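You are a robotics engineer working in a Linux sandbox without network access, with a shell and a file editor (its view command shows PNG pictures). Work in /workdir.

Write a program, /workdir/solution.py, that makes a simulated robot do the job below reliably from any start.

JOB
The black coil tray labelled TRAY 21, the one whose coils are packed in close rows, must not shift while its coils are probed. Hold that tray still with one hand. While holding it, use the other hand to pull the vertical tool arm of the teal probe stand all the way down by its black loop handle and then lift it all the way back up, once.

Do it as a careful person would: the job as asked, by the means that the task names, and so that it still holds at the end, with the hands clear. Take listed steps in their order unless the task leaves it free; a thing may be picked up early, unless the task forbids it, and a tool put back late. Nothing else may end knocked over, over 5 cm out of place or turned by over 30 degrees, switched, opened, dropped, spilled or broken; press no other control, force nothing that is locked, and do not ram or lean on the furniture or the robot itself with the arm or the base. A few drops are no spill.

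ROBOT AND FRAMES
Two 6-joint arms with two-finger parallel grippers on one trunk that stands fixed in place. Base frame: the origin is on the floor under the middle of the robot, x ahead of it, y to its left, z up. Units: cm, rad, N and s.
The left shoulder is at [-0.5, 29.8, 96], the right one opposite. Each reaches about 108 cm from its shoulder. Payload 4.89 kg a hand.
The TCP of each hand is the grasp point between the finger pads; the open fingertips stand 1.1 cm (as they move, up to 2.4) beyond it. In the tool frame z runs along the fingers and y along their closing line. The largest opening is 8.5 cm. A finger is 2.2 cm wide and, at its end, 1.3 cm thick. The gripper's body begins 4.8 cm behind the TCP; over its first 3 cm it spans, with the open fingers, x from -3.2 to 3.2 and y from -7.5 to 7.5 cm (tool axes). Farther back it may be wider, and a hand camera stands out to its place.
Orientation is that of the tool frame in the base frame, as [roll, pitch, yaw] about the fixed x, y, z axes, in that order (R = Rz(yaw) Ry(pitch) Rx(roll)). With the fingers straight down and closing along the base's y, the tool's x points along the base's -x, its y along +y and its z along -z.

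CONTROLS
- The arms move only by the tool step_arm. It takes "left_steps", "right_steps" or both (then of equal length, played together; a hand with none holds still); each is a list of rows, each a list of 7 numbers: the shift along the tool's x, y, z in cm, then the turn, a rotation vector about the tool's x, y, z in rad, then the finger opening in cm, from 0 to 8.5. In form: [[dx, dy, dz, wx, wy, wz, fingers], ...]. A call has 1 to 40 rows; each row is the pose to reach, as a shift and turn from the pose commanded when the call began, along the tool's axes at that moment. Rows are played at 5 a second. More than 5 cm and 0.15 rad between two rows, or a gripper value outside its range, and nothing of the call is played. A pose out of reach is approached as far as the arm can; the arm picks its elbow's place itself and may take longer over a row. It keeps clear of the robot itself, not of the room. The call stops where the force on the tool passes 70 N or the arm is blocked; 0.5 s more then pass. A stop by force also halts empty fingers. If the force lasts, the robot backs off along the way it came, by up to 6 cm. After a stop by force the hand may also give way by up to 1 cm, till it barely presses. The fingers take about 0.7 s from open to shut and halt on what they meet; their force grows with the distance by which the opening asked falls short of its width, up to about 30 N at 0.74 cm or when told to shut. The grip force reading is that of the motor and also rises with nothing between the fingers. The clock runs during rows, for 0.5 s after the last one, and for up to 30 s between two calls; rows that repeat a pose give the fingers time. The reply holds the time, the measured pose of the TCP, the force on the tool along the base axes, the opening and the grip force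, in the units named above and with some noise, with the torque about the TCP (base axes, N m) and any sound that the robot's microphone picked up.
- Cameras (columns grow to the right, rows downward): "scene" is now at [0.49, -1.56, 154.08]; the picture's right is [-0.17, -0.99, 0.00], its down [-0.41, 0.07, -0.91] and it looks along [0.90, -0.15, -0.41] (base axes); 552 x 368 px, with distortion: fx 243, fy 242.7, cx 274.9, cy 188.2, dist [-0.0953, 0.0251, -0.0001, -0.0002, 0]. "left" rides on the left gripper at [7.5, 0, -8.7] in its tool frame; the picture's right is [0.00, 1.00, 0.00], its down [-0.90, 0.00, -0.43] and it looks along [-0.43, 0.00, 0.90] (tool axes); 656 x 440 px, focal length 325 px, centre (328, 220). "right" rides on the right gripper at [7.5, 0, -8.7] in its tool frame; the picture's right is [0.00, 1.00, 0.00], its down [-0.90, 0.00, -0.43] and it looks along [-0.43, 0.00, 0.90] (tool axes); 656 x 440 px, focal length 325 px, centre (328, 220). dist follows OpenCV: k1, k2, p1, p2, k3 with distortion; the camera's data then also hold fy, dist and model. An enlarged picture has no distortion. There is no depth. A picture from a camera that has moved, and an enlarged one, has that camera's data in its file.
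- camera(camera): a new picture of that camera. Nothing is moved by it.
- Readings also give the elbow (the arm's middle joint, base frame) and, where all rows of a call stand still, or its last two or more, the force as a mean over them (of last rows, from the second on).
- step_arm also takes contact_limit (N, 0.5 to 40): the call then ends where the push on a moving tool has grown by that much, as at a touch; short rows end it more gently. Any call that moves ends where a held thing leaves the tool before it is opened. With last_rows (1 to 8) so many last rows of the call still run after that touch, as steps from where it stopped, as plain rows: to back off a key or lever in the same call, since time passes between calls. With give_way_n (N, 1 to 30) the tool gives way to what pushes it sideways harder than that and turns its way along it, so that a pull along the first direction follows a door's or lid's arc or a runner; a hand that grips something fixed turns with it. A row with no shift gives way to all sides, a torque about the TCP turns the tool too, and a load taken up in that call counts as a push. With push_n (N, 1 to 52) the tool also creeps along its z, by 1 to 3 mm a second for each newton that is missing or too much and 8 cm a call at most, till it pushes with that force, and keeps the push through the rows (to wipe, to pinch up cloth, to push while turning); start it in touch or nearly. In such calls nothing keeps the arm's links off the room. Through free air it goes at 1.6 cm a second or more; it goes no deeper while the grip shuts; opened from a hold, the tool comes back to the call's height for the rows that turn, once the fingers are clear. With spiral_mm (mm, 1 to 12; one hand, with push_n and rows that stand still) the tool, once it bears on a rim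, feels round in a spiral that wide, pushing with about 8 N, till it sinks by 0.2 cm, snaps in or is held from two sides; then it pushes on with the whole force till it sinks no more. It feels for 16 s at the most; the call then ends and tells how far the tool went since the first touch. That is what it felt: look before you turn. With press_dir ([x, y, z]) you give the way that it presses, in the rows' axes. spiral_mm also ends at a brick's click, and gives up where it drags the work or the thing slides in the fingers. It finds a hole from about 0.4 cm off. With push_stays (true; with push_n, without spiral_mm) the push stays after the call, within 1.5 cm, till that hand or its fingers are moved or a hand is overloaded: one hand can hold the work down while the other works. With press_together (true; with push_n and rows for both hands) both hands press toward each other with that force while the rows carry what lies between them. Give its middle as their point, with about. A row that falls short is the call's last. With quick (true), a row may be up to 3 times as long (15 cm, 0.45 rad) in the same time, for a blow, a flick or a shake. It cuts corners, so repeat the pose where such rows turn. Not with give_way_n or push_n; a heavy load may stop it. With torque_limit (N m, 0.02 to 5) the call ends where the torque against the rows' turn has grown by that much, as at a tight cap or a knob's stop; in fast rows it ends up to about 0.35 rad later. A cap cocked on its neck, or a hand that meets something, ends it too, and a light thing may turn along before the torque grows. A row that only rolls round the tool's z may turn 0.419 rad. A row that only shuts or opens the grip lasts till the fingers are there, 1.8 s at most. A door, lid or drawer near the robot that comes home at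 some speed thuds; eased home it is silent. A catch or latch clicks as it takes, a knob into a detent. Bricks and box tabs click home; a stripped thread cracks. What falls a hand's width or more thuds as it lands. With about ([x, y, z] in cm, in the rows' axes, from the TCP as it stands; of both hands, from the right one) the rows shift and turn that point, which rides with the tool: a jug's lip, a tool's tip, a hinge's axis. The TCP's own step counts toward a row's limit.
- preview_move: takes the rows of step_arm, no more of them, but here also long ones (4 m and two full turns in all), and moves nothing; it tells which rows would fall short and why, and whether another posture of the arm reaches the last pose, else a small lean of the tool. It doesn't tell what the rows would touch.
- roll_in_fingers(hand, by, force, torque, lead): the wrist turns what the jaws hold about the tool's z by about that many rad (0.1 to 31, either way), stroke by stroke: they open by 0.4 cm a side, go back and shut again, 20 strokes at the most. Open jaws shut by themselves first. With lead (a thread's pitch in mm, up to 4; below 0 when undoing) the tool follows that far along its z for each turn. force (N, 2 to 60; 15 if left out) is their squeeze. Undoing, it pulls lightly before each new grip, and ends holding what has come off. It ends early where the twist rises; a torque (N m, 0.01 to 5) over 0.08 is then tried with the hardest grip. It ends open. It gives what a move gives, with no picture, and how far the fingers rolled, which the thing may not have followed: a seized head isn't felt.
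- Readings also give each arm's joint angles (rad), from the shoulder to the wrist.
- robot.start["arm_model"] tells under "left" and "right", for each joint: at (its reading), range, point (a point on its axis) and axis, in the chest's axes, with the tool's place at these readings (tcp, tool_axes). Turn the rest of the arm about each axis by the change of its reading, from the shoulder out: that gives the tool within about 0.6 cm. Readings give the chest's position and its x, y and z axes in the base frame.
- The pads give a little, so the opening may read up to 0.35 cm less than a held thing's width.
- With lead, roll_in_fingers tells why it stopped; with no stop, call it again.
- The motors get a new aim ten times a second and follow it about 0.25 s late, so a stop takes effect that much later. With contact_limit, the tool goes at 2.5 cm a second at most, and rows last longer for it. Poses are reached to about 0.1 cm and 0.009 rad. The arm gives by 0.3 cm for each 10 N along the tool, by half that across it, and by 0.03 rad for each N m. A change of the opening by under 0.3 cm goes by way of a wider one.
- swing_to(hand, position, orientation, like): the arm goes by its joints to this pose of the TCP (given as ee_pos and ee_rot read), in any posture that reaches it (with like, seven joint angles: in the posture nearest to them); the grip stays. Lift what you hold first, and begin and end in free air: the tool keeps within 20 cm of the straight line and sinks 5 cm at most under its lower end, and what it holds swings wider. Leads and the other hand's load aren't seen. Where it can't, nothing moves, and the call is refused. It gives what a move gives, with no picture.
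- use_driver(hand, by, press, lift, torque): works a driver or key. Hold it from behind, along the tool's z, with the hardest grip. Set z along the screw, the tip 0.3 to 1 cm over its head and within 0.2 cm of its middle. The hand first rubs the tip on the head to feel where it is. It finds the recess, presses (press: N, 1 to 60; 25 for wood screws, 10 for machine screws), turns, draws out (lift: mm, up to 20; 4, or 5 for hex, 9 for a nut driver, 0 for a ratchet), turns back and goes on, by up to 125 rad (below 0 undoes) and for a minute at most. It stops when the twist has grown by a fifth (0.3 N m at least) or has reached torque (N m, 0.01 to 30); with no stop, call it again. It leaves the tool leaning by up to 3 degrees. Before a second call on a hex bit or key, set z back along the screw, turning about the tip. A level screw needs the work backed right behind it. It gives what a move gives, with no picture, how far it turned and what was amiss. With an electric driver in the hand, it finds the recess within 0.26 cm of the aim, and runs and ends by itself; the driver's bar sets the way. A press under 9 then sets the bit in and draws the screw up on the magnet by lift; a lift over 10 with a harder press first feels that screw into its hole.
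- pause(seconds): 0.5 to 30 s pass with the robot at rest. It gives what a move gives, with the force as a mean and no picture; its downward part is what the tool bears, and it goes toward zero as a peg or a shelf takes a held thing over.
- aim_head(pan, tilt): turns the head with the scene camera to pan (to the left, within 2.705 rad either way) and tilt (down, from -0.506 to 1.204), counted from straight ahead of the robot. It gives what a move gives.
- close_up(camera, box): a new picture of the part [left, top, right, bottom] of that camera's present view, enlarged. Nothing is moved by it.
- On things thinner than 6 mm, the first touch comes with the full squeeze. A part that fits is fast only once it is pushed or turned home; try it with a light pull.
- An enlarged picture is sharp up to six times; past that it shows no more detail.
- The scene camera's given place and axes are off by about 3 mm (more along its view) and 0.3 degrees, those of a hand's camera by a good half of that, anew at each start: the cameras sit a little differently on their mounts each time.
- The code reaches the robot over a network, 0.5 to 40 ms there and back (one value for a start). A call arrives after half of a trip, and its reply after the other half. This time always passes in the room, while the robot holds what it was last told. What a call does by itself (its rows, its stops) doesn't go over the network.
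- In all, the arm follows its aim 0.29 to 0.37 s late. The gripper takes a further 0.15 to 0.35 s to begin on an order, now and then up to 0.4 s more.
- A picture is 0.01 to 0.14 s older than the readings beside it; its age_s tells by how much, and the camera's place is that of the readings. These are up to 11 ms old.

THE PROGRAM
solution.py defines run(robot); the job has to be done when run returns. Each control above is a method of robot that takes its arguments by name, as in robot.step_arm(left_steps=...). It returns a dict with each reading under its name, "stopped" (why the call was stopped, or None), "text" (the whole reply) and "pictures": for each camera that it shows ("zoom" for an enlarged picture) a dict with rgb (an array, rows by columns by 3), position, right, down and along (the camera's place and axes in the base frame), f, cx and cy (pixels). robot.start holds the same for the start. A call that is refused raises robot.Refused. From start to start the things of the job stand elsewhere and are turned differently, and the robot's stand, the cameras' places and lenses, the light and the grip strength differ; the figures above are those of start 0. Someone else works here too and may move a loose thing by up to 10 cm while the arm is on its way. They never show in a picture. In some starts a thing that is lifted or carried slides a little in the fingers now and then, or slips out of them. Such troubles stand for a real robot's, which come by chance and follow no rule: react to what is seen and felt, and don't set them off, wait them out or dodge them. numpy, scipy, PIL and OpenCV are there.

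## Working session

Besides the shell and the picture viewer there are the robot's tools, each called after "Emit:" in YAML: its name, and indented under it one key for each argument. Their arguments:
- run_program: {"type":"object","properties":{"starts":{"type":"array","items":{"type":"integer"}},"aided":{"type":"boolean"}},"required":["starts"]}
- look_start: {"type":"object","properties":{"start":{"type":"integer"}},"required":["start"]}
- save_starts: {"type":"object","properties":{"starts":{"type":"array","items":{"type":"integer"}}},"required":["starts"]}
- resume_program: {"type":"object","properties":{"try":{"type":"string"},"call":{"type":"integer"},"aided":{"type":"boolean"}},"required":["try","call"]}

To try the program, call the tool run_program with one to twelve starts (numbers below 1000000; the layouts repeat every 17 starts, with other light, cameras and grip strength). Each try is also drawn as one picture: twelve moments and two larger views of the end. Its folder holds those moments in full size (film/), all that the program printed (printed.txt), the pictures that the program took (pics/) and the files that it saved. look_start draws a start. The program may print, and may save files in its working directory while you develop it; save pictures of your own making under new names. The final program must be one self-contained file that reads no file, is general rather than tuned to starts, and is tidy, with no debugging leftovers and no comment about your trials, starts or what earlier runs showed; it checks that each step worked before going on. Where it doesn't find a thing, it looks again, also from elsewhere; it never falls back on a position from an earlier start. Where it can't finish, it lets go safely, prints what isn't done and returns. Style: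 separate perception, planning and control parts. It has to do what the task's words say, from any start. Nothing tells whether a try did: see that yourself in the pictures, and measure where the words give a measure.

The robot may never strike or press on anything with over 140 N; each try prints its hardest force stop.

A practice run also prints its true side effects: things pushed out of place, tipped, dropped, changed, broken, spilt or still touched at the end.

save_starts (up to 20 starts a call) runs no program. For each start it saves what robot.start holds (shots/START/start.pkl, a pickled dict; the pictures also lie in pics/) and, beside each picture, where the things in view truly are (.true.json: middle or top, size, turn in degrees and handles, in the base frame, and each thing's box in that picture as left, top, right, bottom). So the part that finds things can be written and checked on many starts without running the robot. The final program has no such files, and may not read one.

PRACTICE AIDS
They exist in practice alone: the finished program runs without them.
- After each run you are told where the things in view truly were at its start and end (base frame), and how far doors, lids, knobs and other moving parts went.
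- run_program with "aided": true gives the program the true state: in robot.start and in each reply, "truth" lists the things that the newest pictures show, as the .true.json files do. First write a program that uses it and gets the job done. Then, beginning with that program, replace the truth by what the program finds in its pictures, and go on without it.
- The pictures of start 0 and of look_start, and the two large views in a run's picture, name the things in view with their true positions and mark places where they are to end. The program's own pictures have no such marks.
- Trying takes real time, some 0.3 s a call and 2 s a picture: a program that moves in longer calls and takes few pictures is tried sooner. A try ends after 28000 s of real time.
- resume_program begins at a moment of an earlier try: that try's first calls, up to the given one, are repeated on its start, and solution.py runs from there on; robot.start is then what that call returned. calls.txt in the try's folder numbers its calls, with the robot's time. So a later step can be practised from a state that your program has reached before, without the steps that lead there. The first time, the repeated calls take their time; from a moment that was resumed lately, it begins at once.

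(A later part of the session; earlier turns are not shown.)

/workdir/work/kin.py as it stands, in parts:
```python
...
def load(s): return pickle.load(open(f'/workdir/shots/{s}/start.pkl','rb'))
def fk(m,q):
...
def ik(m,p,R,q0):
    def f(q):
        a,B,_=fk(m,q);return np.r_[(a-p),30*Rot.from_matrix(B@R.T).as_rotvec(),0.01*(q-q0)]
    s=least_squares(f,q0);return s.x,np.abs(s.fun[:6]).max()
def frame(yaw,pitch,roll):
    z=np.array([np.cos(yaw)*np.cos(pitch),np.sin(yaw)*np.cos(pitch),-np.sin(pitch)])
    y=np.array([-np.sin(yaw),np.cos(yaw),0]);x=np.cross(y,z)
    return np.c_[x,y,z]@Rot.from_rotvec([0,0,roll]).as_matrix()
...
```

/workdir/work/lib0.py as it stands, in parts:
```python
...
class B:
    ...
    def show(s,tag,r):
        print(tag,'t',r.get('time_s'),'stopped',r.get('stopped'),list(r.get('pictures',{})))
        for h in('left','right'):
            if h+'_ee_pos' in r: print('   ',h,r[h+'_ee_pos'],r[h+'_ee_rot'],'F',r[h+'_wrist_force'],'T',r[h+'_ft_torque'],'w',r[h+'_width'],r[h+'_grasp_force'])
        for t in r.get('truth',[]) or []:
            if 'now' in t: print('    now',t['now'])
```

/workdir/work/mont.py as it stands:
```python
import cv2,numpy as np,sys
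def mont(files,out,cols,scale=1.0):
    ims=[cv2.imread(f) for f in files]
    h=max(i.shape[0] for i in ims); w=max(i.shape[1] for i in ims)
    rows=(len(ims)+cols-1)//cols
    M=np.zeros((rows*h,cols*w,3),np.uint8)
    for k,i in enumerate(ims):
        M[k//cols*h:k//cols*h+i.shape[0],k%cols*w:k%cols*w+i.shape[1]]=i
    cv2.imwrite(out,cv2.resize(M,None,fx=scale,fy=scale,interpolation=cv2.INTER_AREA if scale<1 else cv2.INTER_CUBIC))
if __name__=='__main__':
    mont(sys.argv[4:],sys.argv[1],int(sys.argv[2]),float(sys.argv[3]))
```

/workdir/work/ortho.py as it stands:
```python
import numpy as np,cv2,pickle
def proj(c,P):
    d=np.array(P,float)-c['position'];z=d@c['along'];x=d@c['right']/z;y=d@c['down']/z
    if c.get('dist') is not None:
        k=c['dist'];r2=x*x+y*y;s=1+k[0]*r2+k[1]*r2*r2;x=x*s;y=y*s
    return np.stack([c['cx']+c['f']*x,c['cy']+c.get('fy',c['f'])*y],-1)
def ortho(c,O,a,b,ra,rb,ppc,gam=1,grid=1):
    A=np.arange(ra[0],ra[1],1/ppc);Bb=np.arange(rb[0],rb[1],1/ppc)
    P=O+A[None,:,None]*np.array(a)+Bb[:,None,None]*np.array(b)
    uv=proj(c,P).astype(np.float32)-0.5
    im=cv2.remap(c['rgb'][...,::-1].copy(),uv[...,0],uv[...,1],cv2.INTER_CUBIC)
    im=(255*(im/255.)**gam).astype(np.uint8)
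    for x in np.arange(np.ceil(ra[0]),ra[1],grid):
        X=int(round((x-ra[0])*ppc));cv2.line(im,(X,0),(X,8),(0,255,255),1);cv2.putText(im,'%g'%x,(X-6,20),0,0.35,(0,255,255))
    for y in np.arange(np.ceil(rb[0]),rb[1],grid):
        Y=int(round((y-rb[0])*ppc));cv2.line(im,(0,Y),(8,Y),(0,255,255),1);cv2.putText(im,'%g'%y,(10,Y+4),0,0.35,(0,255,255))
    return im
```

View /workdir/work/a.png

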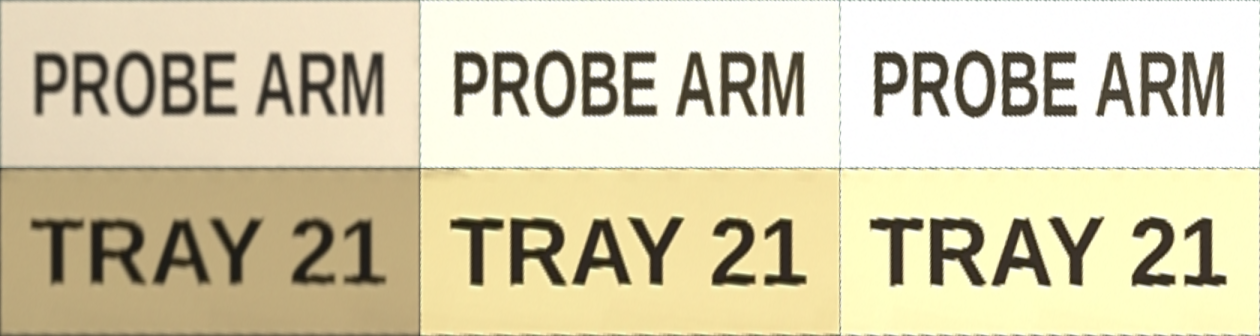

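```bash
cd /workdir; sed -i 's/(7,2.8) if name==.tray. else (7.4,2.0)/(7,2.6) if name=="tray" else (7.0,1.8)/' work/m1.py; python3 work/m1.py | grep -v "^[st]"
cat > work/o2.py <<'E'
import sys;sys.path.insert(0,'work')
from ortho import *
def curve(a=5.4,rb=1.6,depth=6):
    t=np.linspace(0,np.pi/2,6)
    half=[[0,y,0] for y in np.arange(0,a-rb,.5)]+[[rb-rb*np.cos(x),a-rb+rb*np.sin(x),0] for x in t]+[[x,a,0] for x in np.arange(rb+.5,depth,.5)]
    half=np.array(half);return np.vstack([half[:0:-1]*[1,-1,1],half])
ims=[]
for s,vs in ((9,['r12_handle','r26_handle','s_stand']),(14,['r12_handle','r26_handle','s_stand'])):
  d=pickle.load(open(f'runs/005_start{s}/data.pkl','rb'));H,C,yaw=d['truth']
  for v in vs:
    c=d[v];P=curve()+H;T=np.gradient(P,axis=0);n=np.cross(T,P-c['position']);n/=np.linalg.norm(n,axis=1)[:,None]
    im=cv2.resize(c['rgb'][...,::-1],None,fx=1,fy=1).copy()
    for sg in (1,-1):
        for p in proj(c,P+sg*n*0.95): cv2.circle(im,(int(p[0]),int(p[1])),1,(0,0,255) if sg>0 else (0,255,255),-1)
    cv2.imwrite(f'work/h_{s}_{v}.png',im)
E
python3 work/o2.py; python3 work/mont.py work/a.png 3 1 work/h_*.png
cat > work/clear.py <<'E'
import sys;sys.path.insert(0,'work')
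from kin import *
from scipy.spatial import cKDTree
r=np.radians
def box(lo,hi,s=.5):
    g=np.meshgrid(*[np.linspace(a,b,max(2,int((b-a)/s)+1)) for a,b in zip(lo,hi)]);return np.stack([x.ravel() for x in g],1)
def grip(w):
    P=[box([-1.1,-1.3-w/2,-1.5],[1.1,1.3+w/2,2.4]),box([-1.9,-3.0-w/2,-2.5],[1.9,3.0+w/2,-1.0]),box([-1.9,-4.8-w/3,-4.5],[1.9,4.8+w/3,-2.5]),box([-1.9,-6.4-w/8,-8],[1.9,6.4+w/8,-4.5]),box([-3.2,-4.3,-8],[3.2,4.3,-4.8]),box([6,-2.5,-13],[11,2.5,-7.5])]
    c=box([-4.2,-4.2,-30],[4.2,4.2,-8],.7);P.append(c[np.hypot(c[:,0],c[:,1])<=4.2]);return np.vstack(P)
def cap(a,b,rad):
    n=int(np.linalg.norm(b-a)/2)+2;s=box([-rad]*3,[rad]*3,1.5);s=s[np.linalg.norm(s,axis=1)<=rad]
    return (np.linspace(a,b,n)[:,None]+s).reshape(-1,3)
d=load(0);L=d['arm_model']['left'];Rr=d['arm_model']['right']
def arm(m,p,R,w):
    q,e=ik(m,p,R,np.array(m['at']));pts=fk(m,q)[2];wc=p-24.2*R[:,2];ax=(pts[5]-wc)/10
    return grip(w)@R.T+p,np.vstack([cap(wc,pts[5]+2.5*ax,4.3),cap(pts[5],pts[4],4.3),cap(pts[4],pts[3]+(pts[4]-pts[5])*0.0,4.5)]),q
H=np.array([85.6,-7.8,116.])
st=np.vstack([box([-1,-6.4,-12.4],[6,6.4,1]),box([5.5,-14.3,-17],[9,14.3,-1]),box([7.3,-13.5,-20.5],[8.3,13.5,-16])])+H
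st=cKDTree(st)
for tx in (100,90,68):
 for ryaw,rp in ((12,30),(15,35)):
  RR=frame(0,r(rp),r(-90))@Rot.from_rotvec([0,r(-ryaw),0]).as_matrix()
  A=[arm(Rr,H-[0,0,z],RR,2) for z in (0,4,8,11.4)]+[arm(Rr,H-k*RR[:,2],RR,6) for k in (0,8,16)]
  right=cKDTree(np.vstack([np.vstack(a[:2]) for a in A]))
  low=np.vstack(A[3][:2])[:,2].min()
  print('tray',tx,'right',ryaw,rp,'lowest',low.round(1),'grip lowest',A[3][0][:,2].min().round(1))
  for px,py,yaw,pitch in [(5.5,10,-45,60),(6,12.5,-45,60),(6,12.5,-35,55),(6,12.5,-30,50),(6,12.5,-25,50),(2,12.5,-35,55)]:
    R=frame(r(yaw),r(pitch),0);p=np.array([tx-19.2+px,-9.5+py,92+2.4*np.sin(r(pitch))+1.1*np.cos(r(pitch))])
    g,a,q=arm(L,p,R,0)
    print('   ',px,py,yaw,pitch,'stand',st.query(g)[0].min().round(1),'right',right.query(g)[0].min().round(1),right.query(a)[0].min().round(1),'cam low',(box([6,-2.5,-13],[11,2.5,-7.5])@R.T+p)[:,2].min().round(1),'arm low',a[:,2].min().round(1))
E
python3 work/clear.py
```

```text
    mono [ 3.42  0.22 17.52] 0.9411801062972988 0.16263728828602098
    mono [ 3.69 -0.04 17.32] -0.8924808949798803 0.7529704004118685
    mono [ 3.85 -0.43 17.09] 0.8474408531259789 0.12676889120609758
    mono [ 4.31  0.02 17.32] -0.4335838568746816 0.28391771112438846
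    mono [ 4.03 -0.3  17.3 ] 0.30147344524455544 0.12657950573378685
    mono [ 3.75 -0.22 17.88] -0.4994567510368611 0.7166394581090003
    mono [-18.96   0.11  -0.95] 0.20754015268833992 0.32465916416083473
    mono [-18.75   0.03  -1.08] 0.2501896225721072 0.3094877455786218
    mono [-18.52  -0.75  -1.27] -1.4840861270391663 0.2722115960319229
    mono [-18.41  -0.14  -1.08] -1.7318482274701712 0.3623394859940845
    mono [-18.52  -0.35  -1.09] -0.003663572929634714 0.3092870711633964
    mono [-18.56   0.02  -0.35] -0.07703584403544728 0.34429695698446494
tray 100 right 12 30 lowest 100.8 grip lowest 100.8
    5.5 10 -45 60 stand 0.7 right 3.4 11.8 cam low 95.6 arm low 106.6
    6 12.5 -45 60 stand 1.0 right 5.6 14.3 cam low 95.6 arm low 106.7
    6 12.5 -35 55 stand 1.9 right 5.1 13.8 cam low 94.4 arm low 104.4
    6 12.5 -30 50 stand 2.5 right 5.0 13.7 cam low 93.2 arm low 102.3
    6 12.5 -25 50 stand 2.6 right 4.6 12.7 cam low 93.2 arm low 102.2
    2 12.5 -35 55 stand 5.2 right 5.5 14.3 cam low 94.4 arm low 104.4
tray 100 right 15 35 lowest 101.2 grip lowest 101.2
    5.5 10 -45 60 stand 0.7 right 3.7 12.3 cam low 95.6 arm low 106.6
    6 12.5 -45 60 stand 1.0 right 5.8 14.8 cam low 95.6 arm low 106.7
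    6 12.5 -35 55 stand 1.9 right 5.3 14.2 cam low 94.4 arm low 104.4
    6 12.5 -30 50 stand 2.5 right 5.2 14.3 cam low 93.2 arm low 102.3
    6 12.5 -25 50 stand 2.6 right 4.8 13.2 cam low 93.2 arm low 102.2
    2 12.5 -35 55 stand 5.2 right 5.8 14.9 cam low 94.4 arm low 104.4
tray 90 right 12 30 lowest 100.8 grip lowest 100.8
    5.5 10 -45 60 stand 7.6 right 5.6 13.3 cam low 95.6 arm low 106.5
    6 12.5 -45 60 stand 8.9 right 7.6 15.6 cam low 95.6 arm low 106.6
    6 12.5 -35 55 stand 9.6 right 7.4 15.8 cam low 94.4 arm low 104.4
    6 12.5 -30 50 stand 10.1 right 7.4 16.1 cam low 93.2 arm low 102.3
    6 12.5 -25 50 stand 10.1 right 6.9 15.0 cam low 93.2 arm low 102.2
    2 12.5 -35 55 stand 12.7 right 9.1 16.7 cam low 94.4 arm low 104.4
tray 90 right 15 35 lowest 101.2 grip lowest 101.2
    5.5 10 -45 60 stand 7.6 right 6.1 14.2 cam low 95.6 arm low 106.5
    6 12.5 -45 60 stand 8.9 right 8.0 16.4 cam low 95.6 arm low 106.6
    6 12.5 -35 55 stand 9.6 right 7.7 16.7 cam low 94.4 arm low 104.4
    6 12.5 -30 50 stand 10.1 right 7.9 17.2 cam low 93.2 arm low 102.3
    6 12.5 -25 50 stand 10.1 right 7.5 16.3 cam low 93.2 arm low 102.2
    2 12.5 -35 55 stand 12.7 right 9.7 18.0 cam low 94.4 arm low 104.4
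tray 68 right 12 30 lowest 100.8 grip lowest 100.8
    5.5 10 -45 60 stand 27.4 right 11.2 19.9 cam low 95.6 arm low 106.3
    6 12.5 -45 60 stand 27.6 right 13.1 21.9 cam low 95.6 arm low 106.4
    6 12.5 -35 55 stand 28.8 right 12.9 22.7 cam low 94.4 arm low 104.3
    6 12.5 -30 50 stand 29.2 right 13.0 23.3 cam low 93.2 arm low 102.2
    6 12.5 -25 50 stand 29.3 right 12.5 22.3 cam low 93.2 arm low 102.2
    2 12.5 -35 55 stand 32.6 right 14.8 23.7 cam low 94.4 arm low 104.2
tray 68 right 15 35 lowest 101.2 grip lowest 101.2
    5.5 10 -45 60 stand 27.4 right 13.3 21.4 cam low 95.6 arm low 106.3
    6 12.5 -45 60 stand 27.6 right 15.2 23.6 cam low 95.6 arm low 106.4
    6 12.5 -35 55 stand 28.8 right 15.0 24.2 cam low 94.4 arm low 104.3
    6 12.5 -30 50 stand 29.2 right 15.1 25.0 cam low 93.2 arm low 102.2
    6 12.5 -25 50 stand 29.3 right 14.7 24.4 cam low 93.2 arm low 102.2
    2 12.5 -35 55 stand 32.6 right 16.7 26.1 cam low 94.4 arm low 104.2
```

View /workdir/work/a.png

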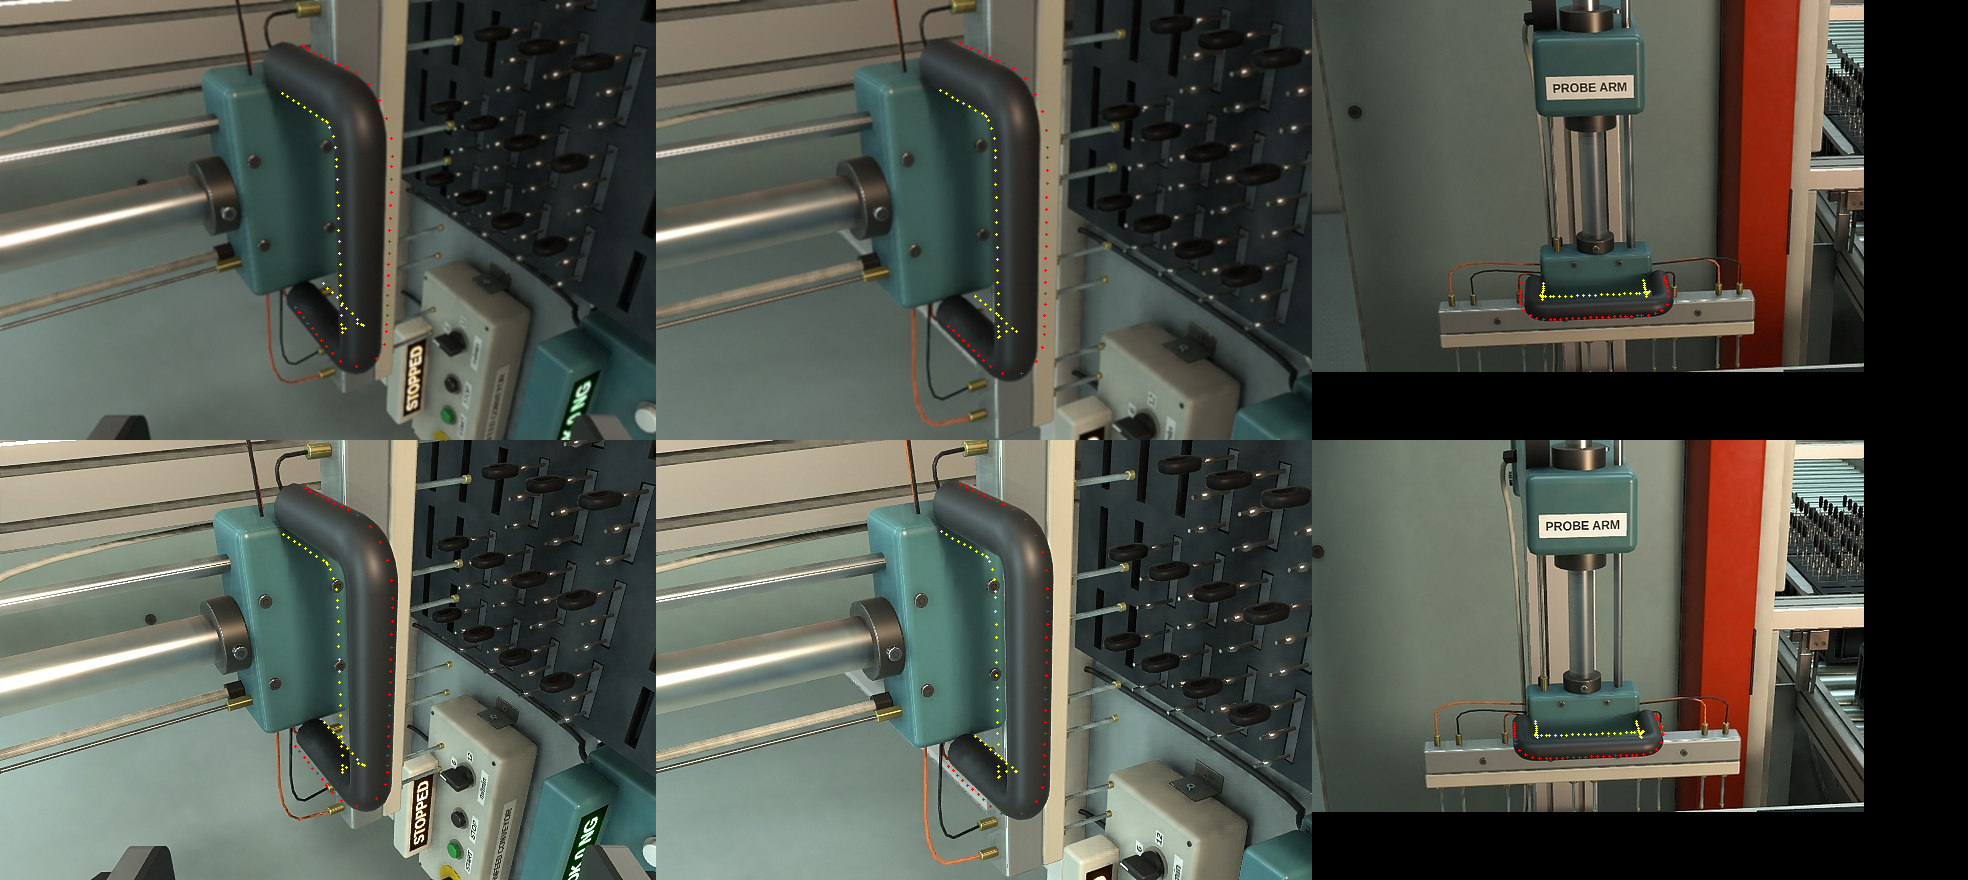

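```bash
cd /workdir; python3 - <<'E'
import cv2,numpy as np
for name,W,Hh in (('stand',72,9),('tray',60,11)):
    acc=0
    for s in (9,6,14):
        g=cv2.imread(f'work/lab_{name}{s}.png')[...,2].astype(float)
        g=g[70:210,35:665]; g=(np.percentile(g,90)-g)/(np.percentile(g,90)-np.percentile(g,3)); acc=acc+g/3
    t=cv2.resize(acc,(W,Hh),interpolation=cv2.INTER_AREA)
    for row in t: print('        "'+''.join('#' if v>.62 else '+' if v>.3 else '.' for v in row)+'",')
    print()
E
```

```text
        "........................................................................",
        "..+####+..#####+...+####...#####+..######......+#+...+#####..+#+...##...",
        "..+#+.+##.#+..+#+.+#+..##..#+..+#..#+..........###...+#...##.###..+##...",
        "..+#...##.#+...#+.#+....#+.#+..+#..#+.........+#.#...+#...+#.###..#+#...",
        "..+#++##+.######..#+....#+.#####+..#####+.....#+.+#..+#####+.#+++.#.#...",
        "..+##++...##++#+..#+....#+.#+...#+.#+.........#####..+#++#+..#+.#++.#...",
        "..+#......#+..##..+#+..##..#+..+#+.#+........##...#+.+#..+#..#+.##..#...",
        "..+#......#+...#+..+####...#####+..######....#+...+#.+#...+#.++.+#..#...",
        "........................................................................",

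        "............................................................",
        ".+#######+.######+......##+...##....##......+###+....+#+....",
        "..+++##+++.##++++##.....###...+#+..+#+.....+##+##+.+####....",
        ".....##....##....+#+...##.#+...+#..##......++...##.+..##....",
        ".....##....##....##+...##.##....####...........##+....##....",
        ".....##....#######+...+#+.+#+...+##+..........##+.....##....",
        ".....##....##+++##....#######....##..........##+......##....",
        ".....##....##...##+..+##+++##....##.........##........##....",
        ".....##....##....##..##.....##...##........###++++..++##++..",
        ".....#+....+#....+#+.##.....+#...+#........######+.+#####+..",
        "............................................................",
```

```bash
cd /workdir; cat > work/sol.py <<'E'
"""Hold coil tray 21 still with the left hand while the right hand works the probe arm once.

The tray and the stand are found by reading their labels. The left hand presses the tray onto
the bench at an empty front corner; the right hand grips the loop handle, pulls it to its
lower stop and lifts it to its upper stop. Units are cm, rad and N, in the robot's base frame.
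"""
from dataclasses import dataclass, replace
from itertools import product

import cv2
import numpy as np
from scipy.ndimage import map_coordinates
from scipy.optimize import least_squares, minimize
from scipy.spatial.transform import Rotation

UP = np.array([0.0, 0.0, 1.0])


class Unfinished(Exception):
    """A step failed and cannot be made good."""


# ------------------------------------------------------------------ shapes of the things

@dataclass(frozen=True)
class Place:
    """Where an upright thing stands. Its own axes start at the middle of its label:
    x into the thing, y to the left of one who faces it, z up."""
    origin: np.ndarray
    yaw: float

    def point(self, local):
        c, s = np.cos(self.yaw), np.sin(self.yaw)
        return self.origin + np.asarray(local, float) @ np.array([[c, s, 0], [-s, c, 0], [0, 0, 1]])

    def nudged(self, change):
        """The place shifted along its own x, y, z and turned, by these four numbers."""
        return Place(self.point(change[:3]), self.yaw + change[3])


@dataclass(frozen=True)
class Label:
    text: str
    size: tuple
    backing: str
    lettering: tuple  # the ink over the middle 90 % of the width and 50 % of the height

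    def corners(self):
        y, z = self.size[0] / 2, self.size[1] / 2
        return np.array([[0, y, z], [0, -y, z], [0, -y, -z], [0, y, -z]])


TRAY_LABEL = Label("TRAY 21", (7.0, 2.6), "black", (
    "............................................................",
    ".+#######+.######+......##+...##....##......+###+....+#+....",
    "..+++##+++.##++++##.....###...+#+..+#+.....+##+##+.+####....",
    ".....##....##....+#+...##.#+...+#..##......++...##.+..##....",
    ".....##....##....##+...##.##....####...........##+....##....",
    ".....##....#######+...+#+.+#+...+##+..........##+.....##....",
    ".....##....##+++##....#######....##..........##+......##....",
    ".....##....##...##+..+##+++##....##.........##........##....",
    ".....##....##....##..##.....##...##........###++++..++##++..",
    ".....#+....+#....+#+.##.....+#...+#........######+.+#####+..",
    "............................................................"))
STAND_LABEL = Label("PROBE ARM", (7.0, 1.8), "teal", (
    "........................................................................",
    "..+####+..#####+...+####...#####+..######......+#+...+#####..+#+...##...",
    "..+#+.+##.#+..+#+.+#+..##..#+..+#..#+..........###...+#...##.###..+##...",
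    "..+#...##.#+...#+.#+....#+.#+..+#..#+.........+#.#...+#...+#.###..#+#...",
    "..+#++##+.######..#+....#+.#####+..#####+.....#+.+#..+#####+.#+++.#.#...",
    "..+##++...##++#+..#+....#+.#+...#+.#+.........#####..+#++#+..#+.#++.#...",
    "..+#......#+..##..+#+..##..#+..+#+.#+........##...#+.+#..+#..#+.##..#...",
    "..+#......#+...#+..+####...#####+..######....#+...+#.+#...+#.++.+#..#...",
    "........................................................................"))

TRAY_TOP = 7.0                                  # above the tray's label
SLOT_ROWS = (3.2, 7.6)                          # the two rows nearest the label
SLOT_COLUMNS = (-12.2, -6.1, 0.0, 6.1, 12.2)
SLOT_HALF = (0.47, 2.37)
HOLD_SPOT = (5.4, 12.0, TRAY_TOP)               # flat strip between those rows, at the left

HANDLE_AT_TOP = np.array([-3.85, 0.1, -17.4])   # middle of the loop's bar, from the stand's label
LOOP_HALF_WIDTH, LOOP_BEND, LOOP_RADIUS = 5.4, 1.6, 0.95
STROKE = 11.4

FINGERTIP_EDGE = np.array([1.1, 0.0, 2.4])      # leading edge of the shut fingers, in tool axes


# ------------------------------------------------------------------ perception

MIN_LETTERING = 0.62
MIN_SLOT_CONTRAST = 0.06
MIN_LOOP_CONTRAST = 0.10
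HEAD_AIMS = ((0.0, 0.6), (-0.5, 0.6), (0.5, 0.6), (0.0, 0.25), (0.0, 0.95))


def project(picture, points):
    """Pixel coordinates of points of the base frame."""
    offset = np.asarray(points, float) - picture["position"]
    depth = np.maximum(offset @ picture["along"], 1e-3)
    x, y = offset @ picture["right"] / depth, offset @ picture["down"] / depth
    if picture.get("dist") is not None:
        r2 = x * x + y * y
        scale = 1 + picture["dist"][0] * r2 + picture["dist"][1] * r2 * r2
        x, y = x * scale, y * scale
    return np.stack([picture["cx"] + picture["f"] * x,
                     picture["cy"] + picture.get("fy", picture["f"]) * y], axis=-1)


def sample(image, pixels):
    return map_coordinates(image, [pixels[..., 1] - 0.5, pixels[..., 0] - 0.5], order=1, mode="nearest")


def channel(picture, index, blur):
    return cv2.GaussianBlur(picture["rgb"][..., index].astype(np.float32), (0, 0), blur)


def contrast(picture, image, dark_points, bright_points):
    """For each pair of points, by how much the first is the darker, within -0.3 to 0.3."""
    dark = sample(image, project(picture, dark_points))
    bright = sample(image, project(picture, bright_points))
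    return np.clip((bright - dark) / (bright + dark + 4), -0.3, 0.3)


def label_candidates(picture, backing):
    """Bright oblongs on black or on teal as (pixel, length), the plainest first."""
    rgb = picture["rgb"].astype(np.float32)
    red = channel(picture, 0, 0.7)
    found = []
    for level in np.geomspace(45, 210, 9):
        bright = cv2.morphologyEx((red > level).astype(np.uint8), cv2.MORPH_CLOSE, np.ones((2, 2), np.uint8))
        for contour in cv2.findContours(bright, cv2.RETR_LIST, cv2.CHAIN_APPROX_SIMPLE)[0]:
            middle, sides, _ = cv2.minAreaRect(contour)
            short, long = min(sides) + 1, max(sides) + 1
            if not (10 < long < 130 and short > 2.5 and 1.5 < long / short < 9):
                continue
            mask = cv2.drawContours(np.zeros_like(bright), [contour], 0, 1, cv2.FILLED)
            if mask.sum() < 0.55 * long * short:
                continue
            ring = cv2.dilate(mask, np.ones((7, 7), np.uint8)) > cv2.dilate(mask, np.ones((3, 3), np.uint8))
            paper, ground = np.percentile(rgb[mask > 0], 70, axis=0), np.median(rgb[ring], axis=0)
            teal = ground[1] > 1.25 * ground[0] and ground[1] > 0.2 * paper[1]
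            black = ground.max() < 0.35 * paper[0]
            if paper[0] > 0.75 * paper[1] and (teal if backing == "teal" else black):
                plainness = (paper[0] - np.percentile(red[ring], 75)) / paper[0] * np.sqrt(min(long, 25))
                found.append((plainness, np.array(middle), long))
    distinct = []
    for plainness, middle, long in sorted(found, key=lambda item: -item[0]):
        if plainness > 1 and all(np.linalg.norm(middle - other) > 0.5 * size for other, size in distinct):
            distinct.append((middle, long))
    return distinct


def sharpen_corners(red, quad):
    """Corners of a bright quadrilateral from lines fitted to its four edges."""
    offsets = np.arange(-4, 4.01, 0.25)
    lines = []
    for a, b in zip(quad, np.roll(quad, -1, axis=0)):
        outward = np.array([b[1] - a[1], a[0] - b[0]]) / np.linalg.norm(b - a)
        base = a + np.linspace(0.12, 0.88, 25)[:, None] * (b - a)
        profiles = sample(red, base[:, None] + offsets[None, :, None] * outward)
        fall = np.clip(-np.diff(profiles, axis=1), 0, None) ** 3 + 1e-9
        edge = base + (fall @ (offsets[:-1] + 0.125) / fall.sum(axis=1))[:, None] * outward
        dx, dy, x, y = cv2.fitLine(edge.astype(np.float32), cv2.DIST_HUBER, 0, 0.01, 0.01).ravel()
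        lines.append(np.cross([x, y, 1], [x + dx, y + dy, 1]))
    crossings = np.cross(np.roll(lines, 1, axis=0), lines)
    if np.abs(crossings[:, 2]).min() < 0.05:
        return quad
    return crossings[:, :2] / crossings[:, 2:]


def bright_quads(red):
    """Bright quadrilaterals, each with its corners in clockwise order."""
    quads = []
    for level in np.linspace(0.3, 0.9, 9) * np.percentile(red, 99.7):
        for contour in cv2.findContours((red > level).astype(np.uint8), cv2.RETR_LIST, cv2.CHAIN_APPROX_SIMPLE)[0]:
            area = cv2.contourArea(contour)
            if area < 400:
                continue
            hull = cv2.convexHull(contour)
            polygon = cv2.approxPolyDP(hull, 0.02 * cv2.arcLength(hull, True), True)
            if len(polygon) != 4 or area < 0.85 * cv2.contourArea(hull):
                continue
            quad = polygon[:, 0] + 0.5
            if cv2.contourArea(polygon, oriented=True) < 0:
                quad = quad[::-1]
            quad = sharpen_corners(red, sharpen_corners(red, quad))
            if all(np.linalg.norm(quad.mean(axis=0) - other.mean(axis=0)) > 1 for other in quads):
                quads.append(quad)
    return quads


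def lettering_match(red, quad, label):
    """Correlation of the ink in a quadrilateral with the label's, in the worst of seven strips."""
    wanted = np.array([[".+#".index(c) for c in row] for row in label.lettering], np.float32)
    sheet = np.float32([[0, 0], [320, 0], [320, 96], [0, 96]])
    warp = cv2.getPerspectiveTransform((quad - 0.5).astype(np.float32), sheet - 0.5)
    flat = cv2.warpPerspective(red, warp, (320, 96))[24:72, 16:304]
    ink = -cv2.resize(flat, wanted.shape[::-1], interpolation=cv2.INTER_AREA)
    scores = []
    for seen, known in zip(*(np.array_split(cv2.GaussianBlur(x, (0, 0), 0.7), 7, axis=1) for x in (ink, wanted))):
        seen, known = seen - seen.mean(), known - known.mean()
        scores.append((seen * known).sum() / (np.linalg.norm(seen) * np.linalg.norm(known) + 1e-6))
    return min(scores)


def place_from_corners(picture, quad, label):
    """The upright label's place from its corners, and the worst misfit in pixels."""
    x, y = (quad.mean(axis=0) - [picture["cx"], picture["cy"]]) / picture["f"]
    depth = label.size[0] * picture["f"] / np.linalg.norm(quad[1] - quad[0])
    guess = picture["position"] + depth * (picture["along"] + x * picture["right"] + y * picture["down"])

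    def misfit(values):
        return (project(picture, Place(values[:3], values[3]).point(label.corners())) - quad).ravel()

    fit = min((least_squares(misfit, [*guess, yaw]) for yaw in (-0.6, 0.0, 0.6)), key=lambda f: f.cost)
    return Place(fit.x[:3], fit.x[3]), np.abs(fit.fun).max()


def read_label(picture, label):
    """The place of the thing that bears this label in a close-up, or None."""
    red = channel(picture, 0, 0.8)
    readings = [(lettering_match(red, turned, label), turned)
                for quad in bright_quads(red) for turned in (np.roll(quad, k, axis=0) for k in range(4))]
    for match, quad in sorted(readings, key=lambda reading: -reading[0]):
        if match < MIN_LETTERING:
            break
        place, misfit = place_from_corners(picture, quad, label)
        if misfit < 0.8 + 0.004 * np.linalg.norm(quad[1] - quad[0]):
            return place
    return None


def slot_edge_points(margin):
    """Pairs of points inside and outside the edges of the front slots, slot by slot."""
    half_x, half_y = SLOT_HALF
    edges = [((side * half_x, y), (side, 0)) for side in (-1, 1) for y in np.linspace(-1.8, 1.8, 4)]
    edges += [((x, side * half_y), (0, side)) for side in (-1, 1) for x in (-0.15, 0.15)]
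    on_edge = np.array([[*point, 0] for point, _ in edges])
    outward = np.array([[*normal, 0] for _, normal in edges])
    middles = np.array([[x, y, TRAY_TOP] for x in SLOT_ROWS for y in SLOT_COLUMNS])[:, None]
    return middles + on_edge - margin * outward, middles + on_edge + margin * outward


def fit_slots(picture, tray):
    """The tray's place, refined on its two front rows of slots; None unless they show empty."""
    green = channel(picture, 1, 1.0)

    def darkness(change, pairs):
        place = tray.nudged(np.multiply(change, [1, 1, 1, 0.05]))
        return contrast(picture, green, place.point(pairs[0]), place.point(pairs[1])).mean(axis=1)

    coarse, fine = slot_edge_points(0.45), slot_edge_points(0.2)
    grid = product(np.linspace(-2, 2, 11), np.linspace(-1.8, 1.8, 7), np.linspace(-1.2, 1.2, 5), (-0.4, 0, 0.4))
    best = np.array(max(grid, key=lambda change: darkness(change, coarse).mean()))
    for pairs in (coarse, fine):
        simplex = best + np.vstack([np.zeros(4), 0.3 * np.eye(4)])
        best = minimize(lambda change: -darkness(change, pairs).mean(), best, method="Nelder-Mead",
                        options={"initial_simplex": simplex, "xatol": 0.01, "fatol": 1e-4}).x
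    empty = (darkness(best, coarse) > MIN_SLOT_CONTRAST).reshape(len(SLOT_ROWS), -1)
    if empty.sum() < 8 or not empty[:, -1].all():
        return None
    return tray.nudged(best * [1, 1, 1, 0.05])


def loop_centre_line():
    """Points along the loop's tube, from the middle of its bar, in the stand's axes."""
    straight = LOOP_HALF_WIDTH - LOOP_BEND
    half = [(0, y, 0) for y in np.arange(0, straight, 0.5)]
    half += [(LOOP_BEND * (1 - np.cos(a)), straight + LOOP_BEND * np.sin(a), 0) for a in np.linspace(0, np.pi / 2, 6)]
    half += [(x, LOOP_HALF_WIDTH, 0) for x in np.arange(LOOP_BEND + 0.5, 4.5, 0.5)]
    half = np.array(half)
    return np.vstack([half[:0:-1] * [1, -1, 1], half])


def fit_handle(picture, stand):
    """The middle of the loop's bar, sought all along its slide by its dark outline; or None."""
    green = channel(picture, 1, 1.0)
    line = loop_centre_line() + HANDLE_AT_TOP

    def darkness(change):
        points = stand.point(line + change)
        across = np.cross(np.gradient(points, axis=0), points - picture["position"])
        across = np.array([across, -across]) / np.linalg.norm(across, axis=1)[:, None]
        return contrast(picture, green, points + (LOOP_RADIUS - 0.2) * across,
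                        points + (LOOP_RADIUS + 0.2) * across).mean()

    grid = product([0.0], np.linspace(-0.75, 0.75, 7), np.arange(-STROKE - 1.5, 1.5, 0.08))
    best = np.array(max(grid, key=lambda change: darkness(np.array(change))))
    return stand.point(HANDLE_AT_TOP + best) if darkness(best) > MIN_LOOP_CONTRAST else None


class Eyes:
    """Takes the pictures in which the labels are read."""

    def __init__(self, robot):
        self.robot = robot

    def picture(self, camera):
        return self.robot.camera(camera=camera)["pictures"][camera]

    def close_up(self, camera, view, pixel, span):
        height, width = view["rgb"].shape[:2]
        size = np.array([width, height]) * np.clip(span / width, 1 / 6, 0.9)
        corner = np.clip(pixel - size / 2, 0, [width, height] - size)
        box = [int(value) for value in (*corner, *(corner + size))]
        return self.robot.close_up(camera=camera, box=box)["pictures"]["zoom"]

    def find(self, camera, label, expected=None):
        """Look for a label in one camera's present view, first where it is expected."""
        view = self.picture(camera)
        spots = label_candidates(view, label.backing)[:6]
        if expected is not None:
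            corners = project(view, expected.point(label.corners()))
            if np.all((corners > 0) & (corners < view["rgb"].shape[1::-1])):
                spots.insert(0, (corners.mean(axis=0), np.linalg.norm(corners[1] - corners[0])))
        for pixel, length in spots:
            place = read_label(self.close_up(camera, view, pixel, 3 * length), label)
            if place is not None:
                return place
        return None

    def find_with(self, cameras, label, expected=None):
        for camera in cameras:
            place = self.find(camera, label, expected)
            if place is not None:
                return place
        return None

    def search(self, label):
        """Look for a label with the head in several aims, then with the hands' cameras."""
        for pan, tilt in HEAD_AIMS:
            self.robot.aim_head(pan=pan, tilt=tilt)
            place = self.find("scene", label)
            if place is not None:
                return place
        place = self.find_with(("right", "left"), label)
        if place is None:
            raise Unfinished(f"the label {label.text} was not found")
        return place


# ------------------------------------------------------------------ planning

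@dataclass(frozen=True)
class Pose:
    """A pose of a TCP; the columns of axes are the tool's x, y and z."""
    position: np.ndarray
    axes: np.ndarray

    def backed(self, distance):
        return replace(self, position=self.position - distance * self.axes[:, 2])

    def raised(self, height):
        return replace(self, position=self.position + height * UP)


def tool_axes(heading, dip, roll=0.0):
    """Fingers toward a heading and dipped below level; unrolled, they close level."""
    along = np.array([np.cos(heading) * np.cos(dip), np.sin(heading) * np.cos(dip), -np.sin(dip)])
    closing = np.array([-np.sin(heading), np.cos(heading), 0.0])
    return np.column_stack([np.cross(closing, along), closing, along]) @ Rotation.from_euler("z", roll).as_matrix()


def rest_poses():
    """Both hands high, near the robot and out of the head camera's way."""
    return {"left": Pose(np.array([48.0, 23.0, 126.0]), tool_axes(np.radians(-30), np.radians(55))),
            "right": Pose(np.array([48.0, -29.0, 127.0]), tool_axes(0.0, np.radians(30), -np.pi / 2))}


def hold_pose(tray):
    """Shut fingertips on the tray, the hand leaning back and left, clear of the probe bar."""
    axes = tool_axes(tray.yaw - np.radians(30), np.radians(55))
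    return Pose(tray.point(HOLD_SPOT) - axes @ FINGERTIP_EDGE, axes)


def grip_pose(stand, handle):
    """One finger over the loop's bar and one under it, the wrist raised and off to the right."""
    axes = tool_axes(stand.yaw, np.radians(30), -np.pi / 2) @ Rotation.from_euler("y", np.radians(-12)).as_matrix()
    return Pose(handle, axes)


def shift_between(before, after):
    """How far the tray's holding spot has gone."""
    return np.linalg.norm(after.point(HOLD_SPOT) - before.point(HOLD_SPOT))


# ------------------------------------------------------------------ control

class Arms:
    """Turns poses into rows for step_arm and keeps the newest readings."""
    MAX_ROWS = 38

    def __init__(self, robot):
        self.robot = robot
        self.state = robot.start
        self.opening = {"left": 8.5, "right": 8.5}

    def pose(self, hand):
        axes = Rotation.from_euler("xyz", self.state[f"{hand}_ee_rot"]).as_matrix()
        return Pose(np.array(self.state[f"{hand}_ee_pos"], float), axes)

    def height(self, hand):
        return self.state[f"{hand}_ee_pos"][2]

    def width(self, hand):
        return self.state[f"{hand}_width"]

    def lift_force(self, hand):
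        """The upward force of the world on the tool."""
        return self.state[f"{hand}_wrist_force"][2]

    def offset_to(self, hand, goal):
        here = self.pose(hand)
        turn = Rotation.from_matrix(here.axes.T @ goal.axes).as_rotvec()
        return np.concatenate([here.axes.T @ (goal.position - here.position), turn])

    def play(self, offsets, fractions, **options):
        """Go by these fractions of each hand's offset; tells whether the call was stopped."""
        steps = {f"{hand}_steps": [[*(offset * part).tolist(), self.opening[hand]] for part in fractions]
                 for hand, offset in offsets.items()}
        self.state = self.robot.step_arm(**steps, **options)
        return bool(self.state["stopped"])

    def travel(self, **goals):
        """Move through free air and check the arrival."""
        for _ in range(2):
            offsets = {hand: self.offset_to(hand, goal) for hand, goal in goals.items()}
            effort = max(max(np.linalg.norm(o[:3]) / 2.5, np.linalg.norm(o[3:]) / 0.08) for o in offsets.values())
            count = int(np.clip(np.ceil(effort), 3, self.MAX_ROWS))
            if self.play(offsets, [*(1 - np.cos(np.pi * np.arange(1, count + 1) / count)) / 2, 1.0, 1.0]):
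                raise Unfinished(f"a free move was stopped ({self.state['stopped']})")
            left_over = np.array([self.offset_to(hand, goal) for hand, goal in goals.items()])
            if np.abs(left_over[:, :3]).max() < 0.5 and np.abs(left_over[:, 3:]).max() < 0.04:
                return
        raise Unfinished("a hand cannot reach its place")

    def feel(self, hand, position, pace, limit):
        """Go straight toward a position, pace cm a row; tells whether something stopped the hand."""
        offset = self.offset_to(hand, replace(self.pose(hand), position=position))
        count = int(np.clip(np.ceil(np.linalg.norm(offset[:3]) / pace), 1, self.MAX_ROWS))
        return self.play({hand: offset}, np.arange(1, count + 1) / count, contact_limit=limit)

    def stay(self, hand, rows, **options):
        self.play({hand: np.zeros(6)}, np.zeros(rows), **options)

    def set_fingers(self, hand, opening, **options):
        self.opening[hand] = opening
        self.stay(hand, 6, **options)

    def press_down(self, hand, force):
        """Push straight down, and go on pushing while the other hand works."""
        self.stay(hand, 10, push_n=force, push_stays=True, press_dir=(self.pose(hand).axes.T @ -UP).tolist())


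class Job:
    """The steps of the job, each checked before the next."""
    HOLD_FORCE = 20.0
    TOUCH_FORCE = 4.0
    STOP_FORCE = 15.0
    HOVER = 10.0            # from the tray along the fingers, which clears the coils
    STAND_VIEW = 26.0       # from the handle along the fingers, with the stand's label in view
    HANDLE_VIEW = 12.0
    GRIP_OPENING = 5.5
    END_TOLERANCE = 0.5
    TRIES = 4

    def __init__(self, robot):
        self.arms, self.eyes = Arms(robot), Eyes(robot)
        self.to_do = ["hold the tray", "pull the probe arm down", "lift the probe arm"]
        self.stand = None
        self.top = None                 # height of the handle at its upper stop
        self.hold_height = None
        self.left_at_tray = False
        self.right_at_handle = False

    def perform(self):
        self.arms.travel(**rest_poses())
        self.stand = self.eyes.search(STAND_LABEL)
        self.hold_tray()
        self.to_do.pop(0)
        self.take_handle(self.measure_stand())
        self.slide_to_stop(-1)
        self.arms.stay("right", 4)
        self.to_do.pop(0)
        self.lift_and_release()
        self.to_do.pop(0)

    # The left hand

    def hold_tray(self):
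        tray = self.eyes.search(TRAY_LABEL)
        self.arms.opening["left"] = 0.0
        for _ in range(self.TRIES + 2):
            self.arms.travel(left=hold_pose(tray).backed(self.HOVER))
            seen = self.eyes.find_with(("scene", "right"), TRAY_LABEL, tray)
            if seen is not None and shift_between(tray, seen) > 1.0:
                tray = seen
                continue
            if seen is not None and self.put_hand_on(seen):
                return
            self.leave_tray()
            self.arms.travel(left=rest_poses()["left"])
            tray = self.eyes.search(TRAY_LABEL)
        raise Unfinished("no firm hold on the tray was found")

    def put_hand_on(self, tray):
        """From the hover, come down on the tray and press; tells whether it is held as planned."""
        fitted = fit_slots(self.eyes.picture("left"), tray)
        if fitted is None:
            return False
        goal = hold_pose(fitted)
        self.left_at_tray = True
        if self.arms.feel("left", goal.raised(1.5).position, 0.5, self.TOUCH_FORCE + 1):
            return False
        touched = self.arms.feel("left", goal.raised(-1.2).position, 0.15, self.TOUCH_FORCE)
        if not touched or abs(self.arms.height("left") - goal.position[2]) > 1.0:
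            return False
        self.hold_height = self.arms.height("left")
        self.arms.press_down("left", self.HOLD_FORCE)
        seen = self.eyes.find_with(("scene", "right"), TRAY_LABEL, tray)
        return self.tray_is_held() and seen is not None and shift_between(tray, seen) < 1.0

    def tray_is_held(self):
        return (self.arms.lift_force("left") > 0.6 * self.HOLD_FORCE
                and abs(self.arms.height("left") - self.hold_height) < 0.6)

    def keep_hold(self):
        if not self.tray_is_held():
            self.arms.press_down("left", self.HOLD_FORCE)
        if not self.tray_is_held():
            raise Unfinished("the hold on the tray was lost")

    def leave_tray(self):
        if self.left_at_tray:
            self.arms.travel(left=self.arms.pose("left").raised(1.5))
            self.arms.travel(left=self.arms.pose("left").backed(self.HOVER))
            self.left_at_tray = False

    # The right hand

    def measure_stand(self):
        """Read the stand's label again from near by; gives the handle's expected position."""
        for distance in (self.STAND_VIEW, self.STAND_VIEW + 6):
            self.arms.travel(right=grip_pose(self.stand, self.stand.point(HANDLE_AT_TOP)).backed(distance))
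            seen = self.eyes.find("right", STAND_LABEL, self.stand)
            if seen is not None:
                self.stand = Place(seen.origin, (seen.yaw + self.stand.yaw) / 2)
                break
        self.top = self.stand.point(HANDLE_AT_TOP)[2]
        return self.stand.point(HANDLE_AT_TOP)

    def look_at_handle(self, expected):
        for distance in (self.HANDLE_VIEW, self.HANDLE_VIEW + 5, self.HANDLE_VIEW - 3):
            self.arms.travel(right=grip_pose(self.stand, expected).backed(distance))
            handle = fit_handle(self.eyes.picture("right"), self.stand)
            if handle is not None:
                return handle
        raise Unfinished("the loop handle was not seen")

    def handle_is_gripped(self):
        return self.arms.opening["right"] == 0.0 and abs(self.arms.width("right") - 2 * LOOP_RADIUS) < 0.6

    def take_handle(self, expected):
        for _ in range(self.TRIES):
            self.leave_handle()
            self.arms.opening["right"] = self.GRIP_OPENING
            expected = self.look_at_handle(expected)
            goal = grip_pose(self.stand, expected)
            self.arms.travel(right=goal.backed(6.0))
            self.keep_hold()
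            self.right_at_handle = True
            if self.arms.feel("right", goal.position, 0.4, self.TOUCH_FORCE + 1):
                continue
            self.arms.set_fingers("right", 0.0)
            if self.handle_is_gripped():
                return
        raise Unfinished("the loop handle could not be gripped")

    def leave_handle(self):
        if self.right_at_handle:
            self.arms.set_fingers("right", self.GRIP_OPENING)
            self.arms.travel(right=self.arms.pose("right").backed(self.HANDLE_VIEW))
            self.right_at_handle = False

    def slide_to_stop(self, way):
        """Slide the arm down (-1) or up (1) until two light pushes in a row are stopped at one height."""
        end = self.top if way > 0 else self.top - STROKE
        for _ in range(12):
            if way < 0 or not self.gave_up:
                self.keep_hold()
            if not self.handle_is_gripped():
                self.take_handle(self.arms.pose("right").position)
            start = self.arms.pose("right").position
            to_go = way * (end - start[2])
            if to_go < -1.5:
                break
            distance, pace = (to_go - 1.2, 0.45) if to_go > 2.5 else (2.5, 0.12)
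            stopped = self.arms.feel("right", start + way * distance * UP, pace, self.STOP_FORCE)
            if stopped and self.handle_is_gripped() and abs(self.arms.height("right") - start[2]) < 0.1:
                if to_go > self.END_TOLERANCE + 0.3:
                    raise Unfinished(f"the probe arm is blocked {to_go:.1f} cm before its stop")
                return
        raise Unfinished("the probe arm's stop was not felt")

    gave_up = False

    def lift_and_release(self):
        """Lift the arm to its upper stop, let go and see that it stays there."""
        for _ in range(self.TRIES):
            self.slide_to_stop(1)
            at_stop = self.arms.pose("right").position
            self.leave_handle()
            handle = self.look_at_handle(at_stop)
            if handle[2] > at_stop[2] - self.END_TOLERANCE:
                return
            self.take_handle(handle)
        raise Unfinished("the probe arm does not stay up")

    # The end

    def withdraw(self):
        """Leave the probe arm up if it is in hand, then take the hands away, the holding one last."""
        self.gave_up = True
        steps = [self.leave_handle, lambda: self.arms.travel(right=rest_poses()["right"]),
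                 self.leave_tray, lambda: self.arms.travel(left=rest_poses()["left"])]
        if self.handle_is_gripped():
            steps.insert(0, lambda: self.slide_to_stop(1))
        for step in steps:
            try:
                step()
            except (Unfinished, self.arms.robot.Refused) as trouble:
                print(f"While taking the hands away: {trouble}.")


def run(robot):
    job = Job(robot)
    try:
        job.perform()
    except (Unfinished, robot.Refused) as trouble:
        print(f"Not done: {', '.join(job.to_do)}; {trouble}.")
    job.withdraw()
    if not job.to_do:
        print("Done: the probe arm went down and back up once while TRAY 21 was held.")
E
cat > work/t1.py <<'E'
import sys,time;sys.path.insert(0,'work')
from sol import *
import pickle,json
np.set_printoptions(precision=2,suppress=True,linewidth=150)
for s in range(17):
    d=pickle.load(open(f'shots/{s}/start.pkl','rb'));c=d['pictures']['scene']
    T={t['name']:t for t in json.load(open(f'shots/{s}/pics/000_scene.true.json'))['things']}
    H=np.array(T['vertical tool arm']['handles'][0]);C=np.array(T['test tray']['centre']);yaw=(np.radians(T['test tray']['yaw'])+np.pi)%np.pi-np.pi/2
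    o=[]
    for lab,P in((STAND_LABEL,H-HANDLE_AT_TOP),(TRAY_LABEL,Place(C,yaw).point([-18.6,0,-1]))):
        t=time.time();k=label_candidates(c,lab.backing);p=project(c,P)
        o.append(([i for i,(m,l) in enumerate(k) if np.linalg.norm(m-p)<6],len(k),round(time.time()-t,2)))
    print(s,o)
for s in (9,6,14):
    d=pickle.load(open(f'runs/005_start{s}/data.pkl','rb'));H,C,yaw=d['truth']
    for v,lab in(('s_stand',STAND_LABEL),('r26_label',STAND_LABEL),('s_label',TRAY_LABEL),('s_tray',TRAY_LABEL),('rtray_label',TRAY_LABEL)):
        red=channel(d[v],0,.8);ms=sorted([max(lettering_match(red,np.roll(q,k,0),lab) for k in range(4)) for q in bright_quads(red)])[::-1]
        p=read_label(d[v],lab);print(s,v,np.array(ms),None if p is None else (p.point(HANDLE_AT_TOP)-H if lab is STAND_LABEL else p.point([18.6,0,1])-C))
    st=read_label(d['r26_label'],STAND_LABEL)
    t=time.time();print('handle',fit_handle(d['r12'],st)-H,fit_handle(d['r26'],st)-H,time.time()-t)
    tr=read_label(d['s_label'],TRAY_LABEL);t=time.time();f=fit_slots(d['rtray'],tr);print('slots',None if f is None else (f.point([18.6,0,1])-C,np.degrees(f.yaw-yaw)),time.time()-t)
E
python3 work/t1.py
```

```text
0 [([2], 9, 0.5), ([0], 7, 0.41)]
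1 [([1], 4, 0.37), ([0], 7, 0.37)]
2 [([0], 4, 0.36), ([0], 4, 0.32)]
3 [([1], 4, 0.54), ([0], 6, 0.6)]
4 [([1], 4, 0.47), ([0], 8, 0.43)]
5 [([], 3, 0.46), ([0], 10, 0.44)]
6 [([1], 6, 0.46), ([0], 5, 0.42)]
7 [([1], 7, 0.57), ([0], 9, 0.63)]
8 [([1], 5, 0.26), ([1], 5, 0.29)]
9 [([1], 3, 0.39), ([0], 10, 0.5)]
10 [([1], 4, 0.56), ([0], 9, 0.59)]
11 [([2], 4, 0.46), ([0], 9, 0.4)]
12 [([1], 5, 0.46), ([0], 8, 0.36)]
13 [([1], 5, 0.39), ([0], 9, 0.38)]
14 [([1], 3, 0.3), ([1], 10, 0.29)]
15 [([1], 5, 0.31), ([0], 9, 0.43)]
16 [([1], 3, 0.43), ([0], 10, 0.42)]
9 s_stand [ 0.8  -0.01 -0.18 -0.2  -0.23 -0.27 -0.35 -0.38 -0.38 -0.41 -0.53] [-0.44  0.26  0.13]
9 r26_label [ 0.97  0.04  0.03 -0.17 -0.18 -0.2  -0.36] [-0.15  0.12 -0.08]
9 s_label [ 0.97 -0.09 -0.12] [-0.36  0.18  0.05]
9 s_tray [ 0.93 -0.2  -0.37] [-0.51  0.16  0.16]
9 rtray_label [ 0.97 -0.14 -0.16 -0.35] [-0.15  0.11 -0.08]
handle [-0.15  0.12 -0.26] [-0.15  0.12 -0.26] 1.4559643268585205
slots (array([-0.54,  0.2 ,  0.05]), np.float64(0.15389727895525707)) 0.6085860729217529
6 s_stand [ 0.77  0.09 -0.08 -0.2  -0.2  -0.23 -0.23 -0.29 -0.3  -0.34 -0.35 -0.53] [ 0.   -0.39 -0.31]
6 r26_label [ 0.97  0.08  0.05 -0.05 -0.12 -0.14 -0.15 -0.21 -0.26] [ 0.45  0.15 -0.08]
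6 s_label [ 0.96 -0.08 -0.13] [ 0.05 -0.59 -0.27]
6 s_tray [ 0.9  -0.41] [-0.32 -0.49  0.12]
6 rtray_label [ 0.97 -0.21 -0.26] [ 0.19 -0.06 -0.08]
handle [ 0.45  0.15 -0.42] [ 0.46  0.4  -0.34] 1.4553616046905518
slots (array([-0.07, -0.36, -0.23]), np.float64(0.012088601673386065)) 0.5476880073547363
14 s_stand [ 0.83 -0.09 -0.11 -0.18 -0.25 -0.26 -0.27 -0.28 -0.29 -0.32 -0.33 -0.4 ] [ 0.18 -0.22 -0.1 ]
14 r26_label [ 0.95  0.09  0.08  0.07 -0.09 -0.13 -0.16 -0.19 -0.24 -0.47] [-0.1  -0.08  0.48]
14 s_label [ 0.96 -0.05 -0.23] [ 0.08 -0.35 -0.08]
14 s_tray [ 0.9  -0.13 -0.24] [-0.27 -0.34  0.22]
14 rtray_label [ 0.95 -0.17 -0.2 ] [ 0.04 -0.    0.65]
handle [-0.1   0.17  0.14] [-0.1  -0.08  0.3 ] 1.5101346969604492
slots (array([-0.15,  0.19,  0.42]), np.float64(-0.2786161454980526)) 0.5996012687683105
```

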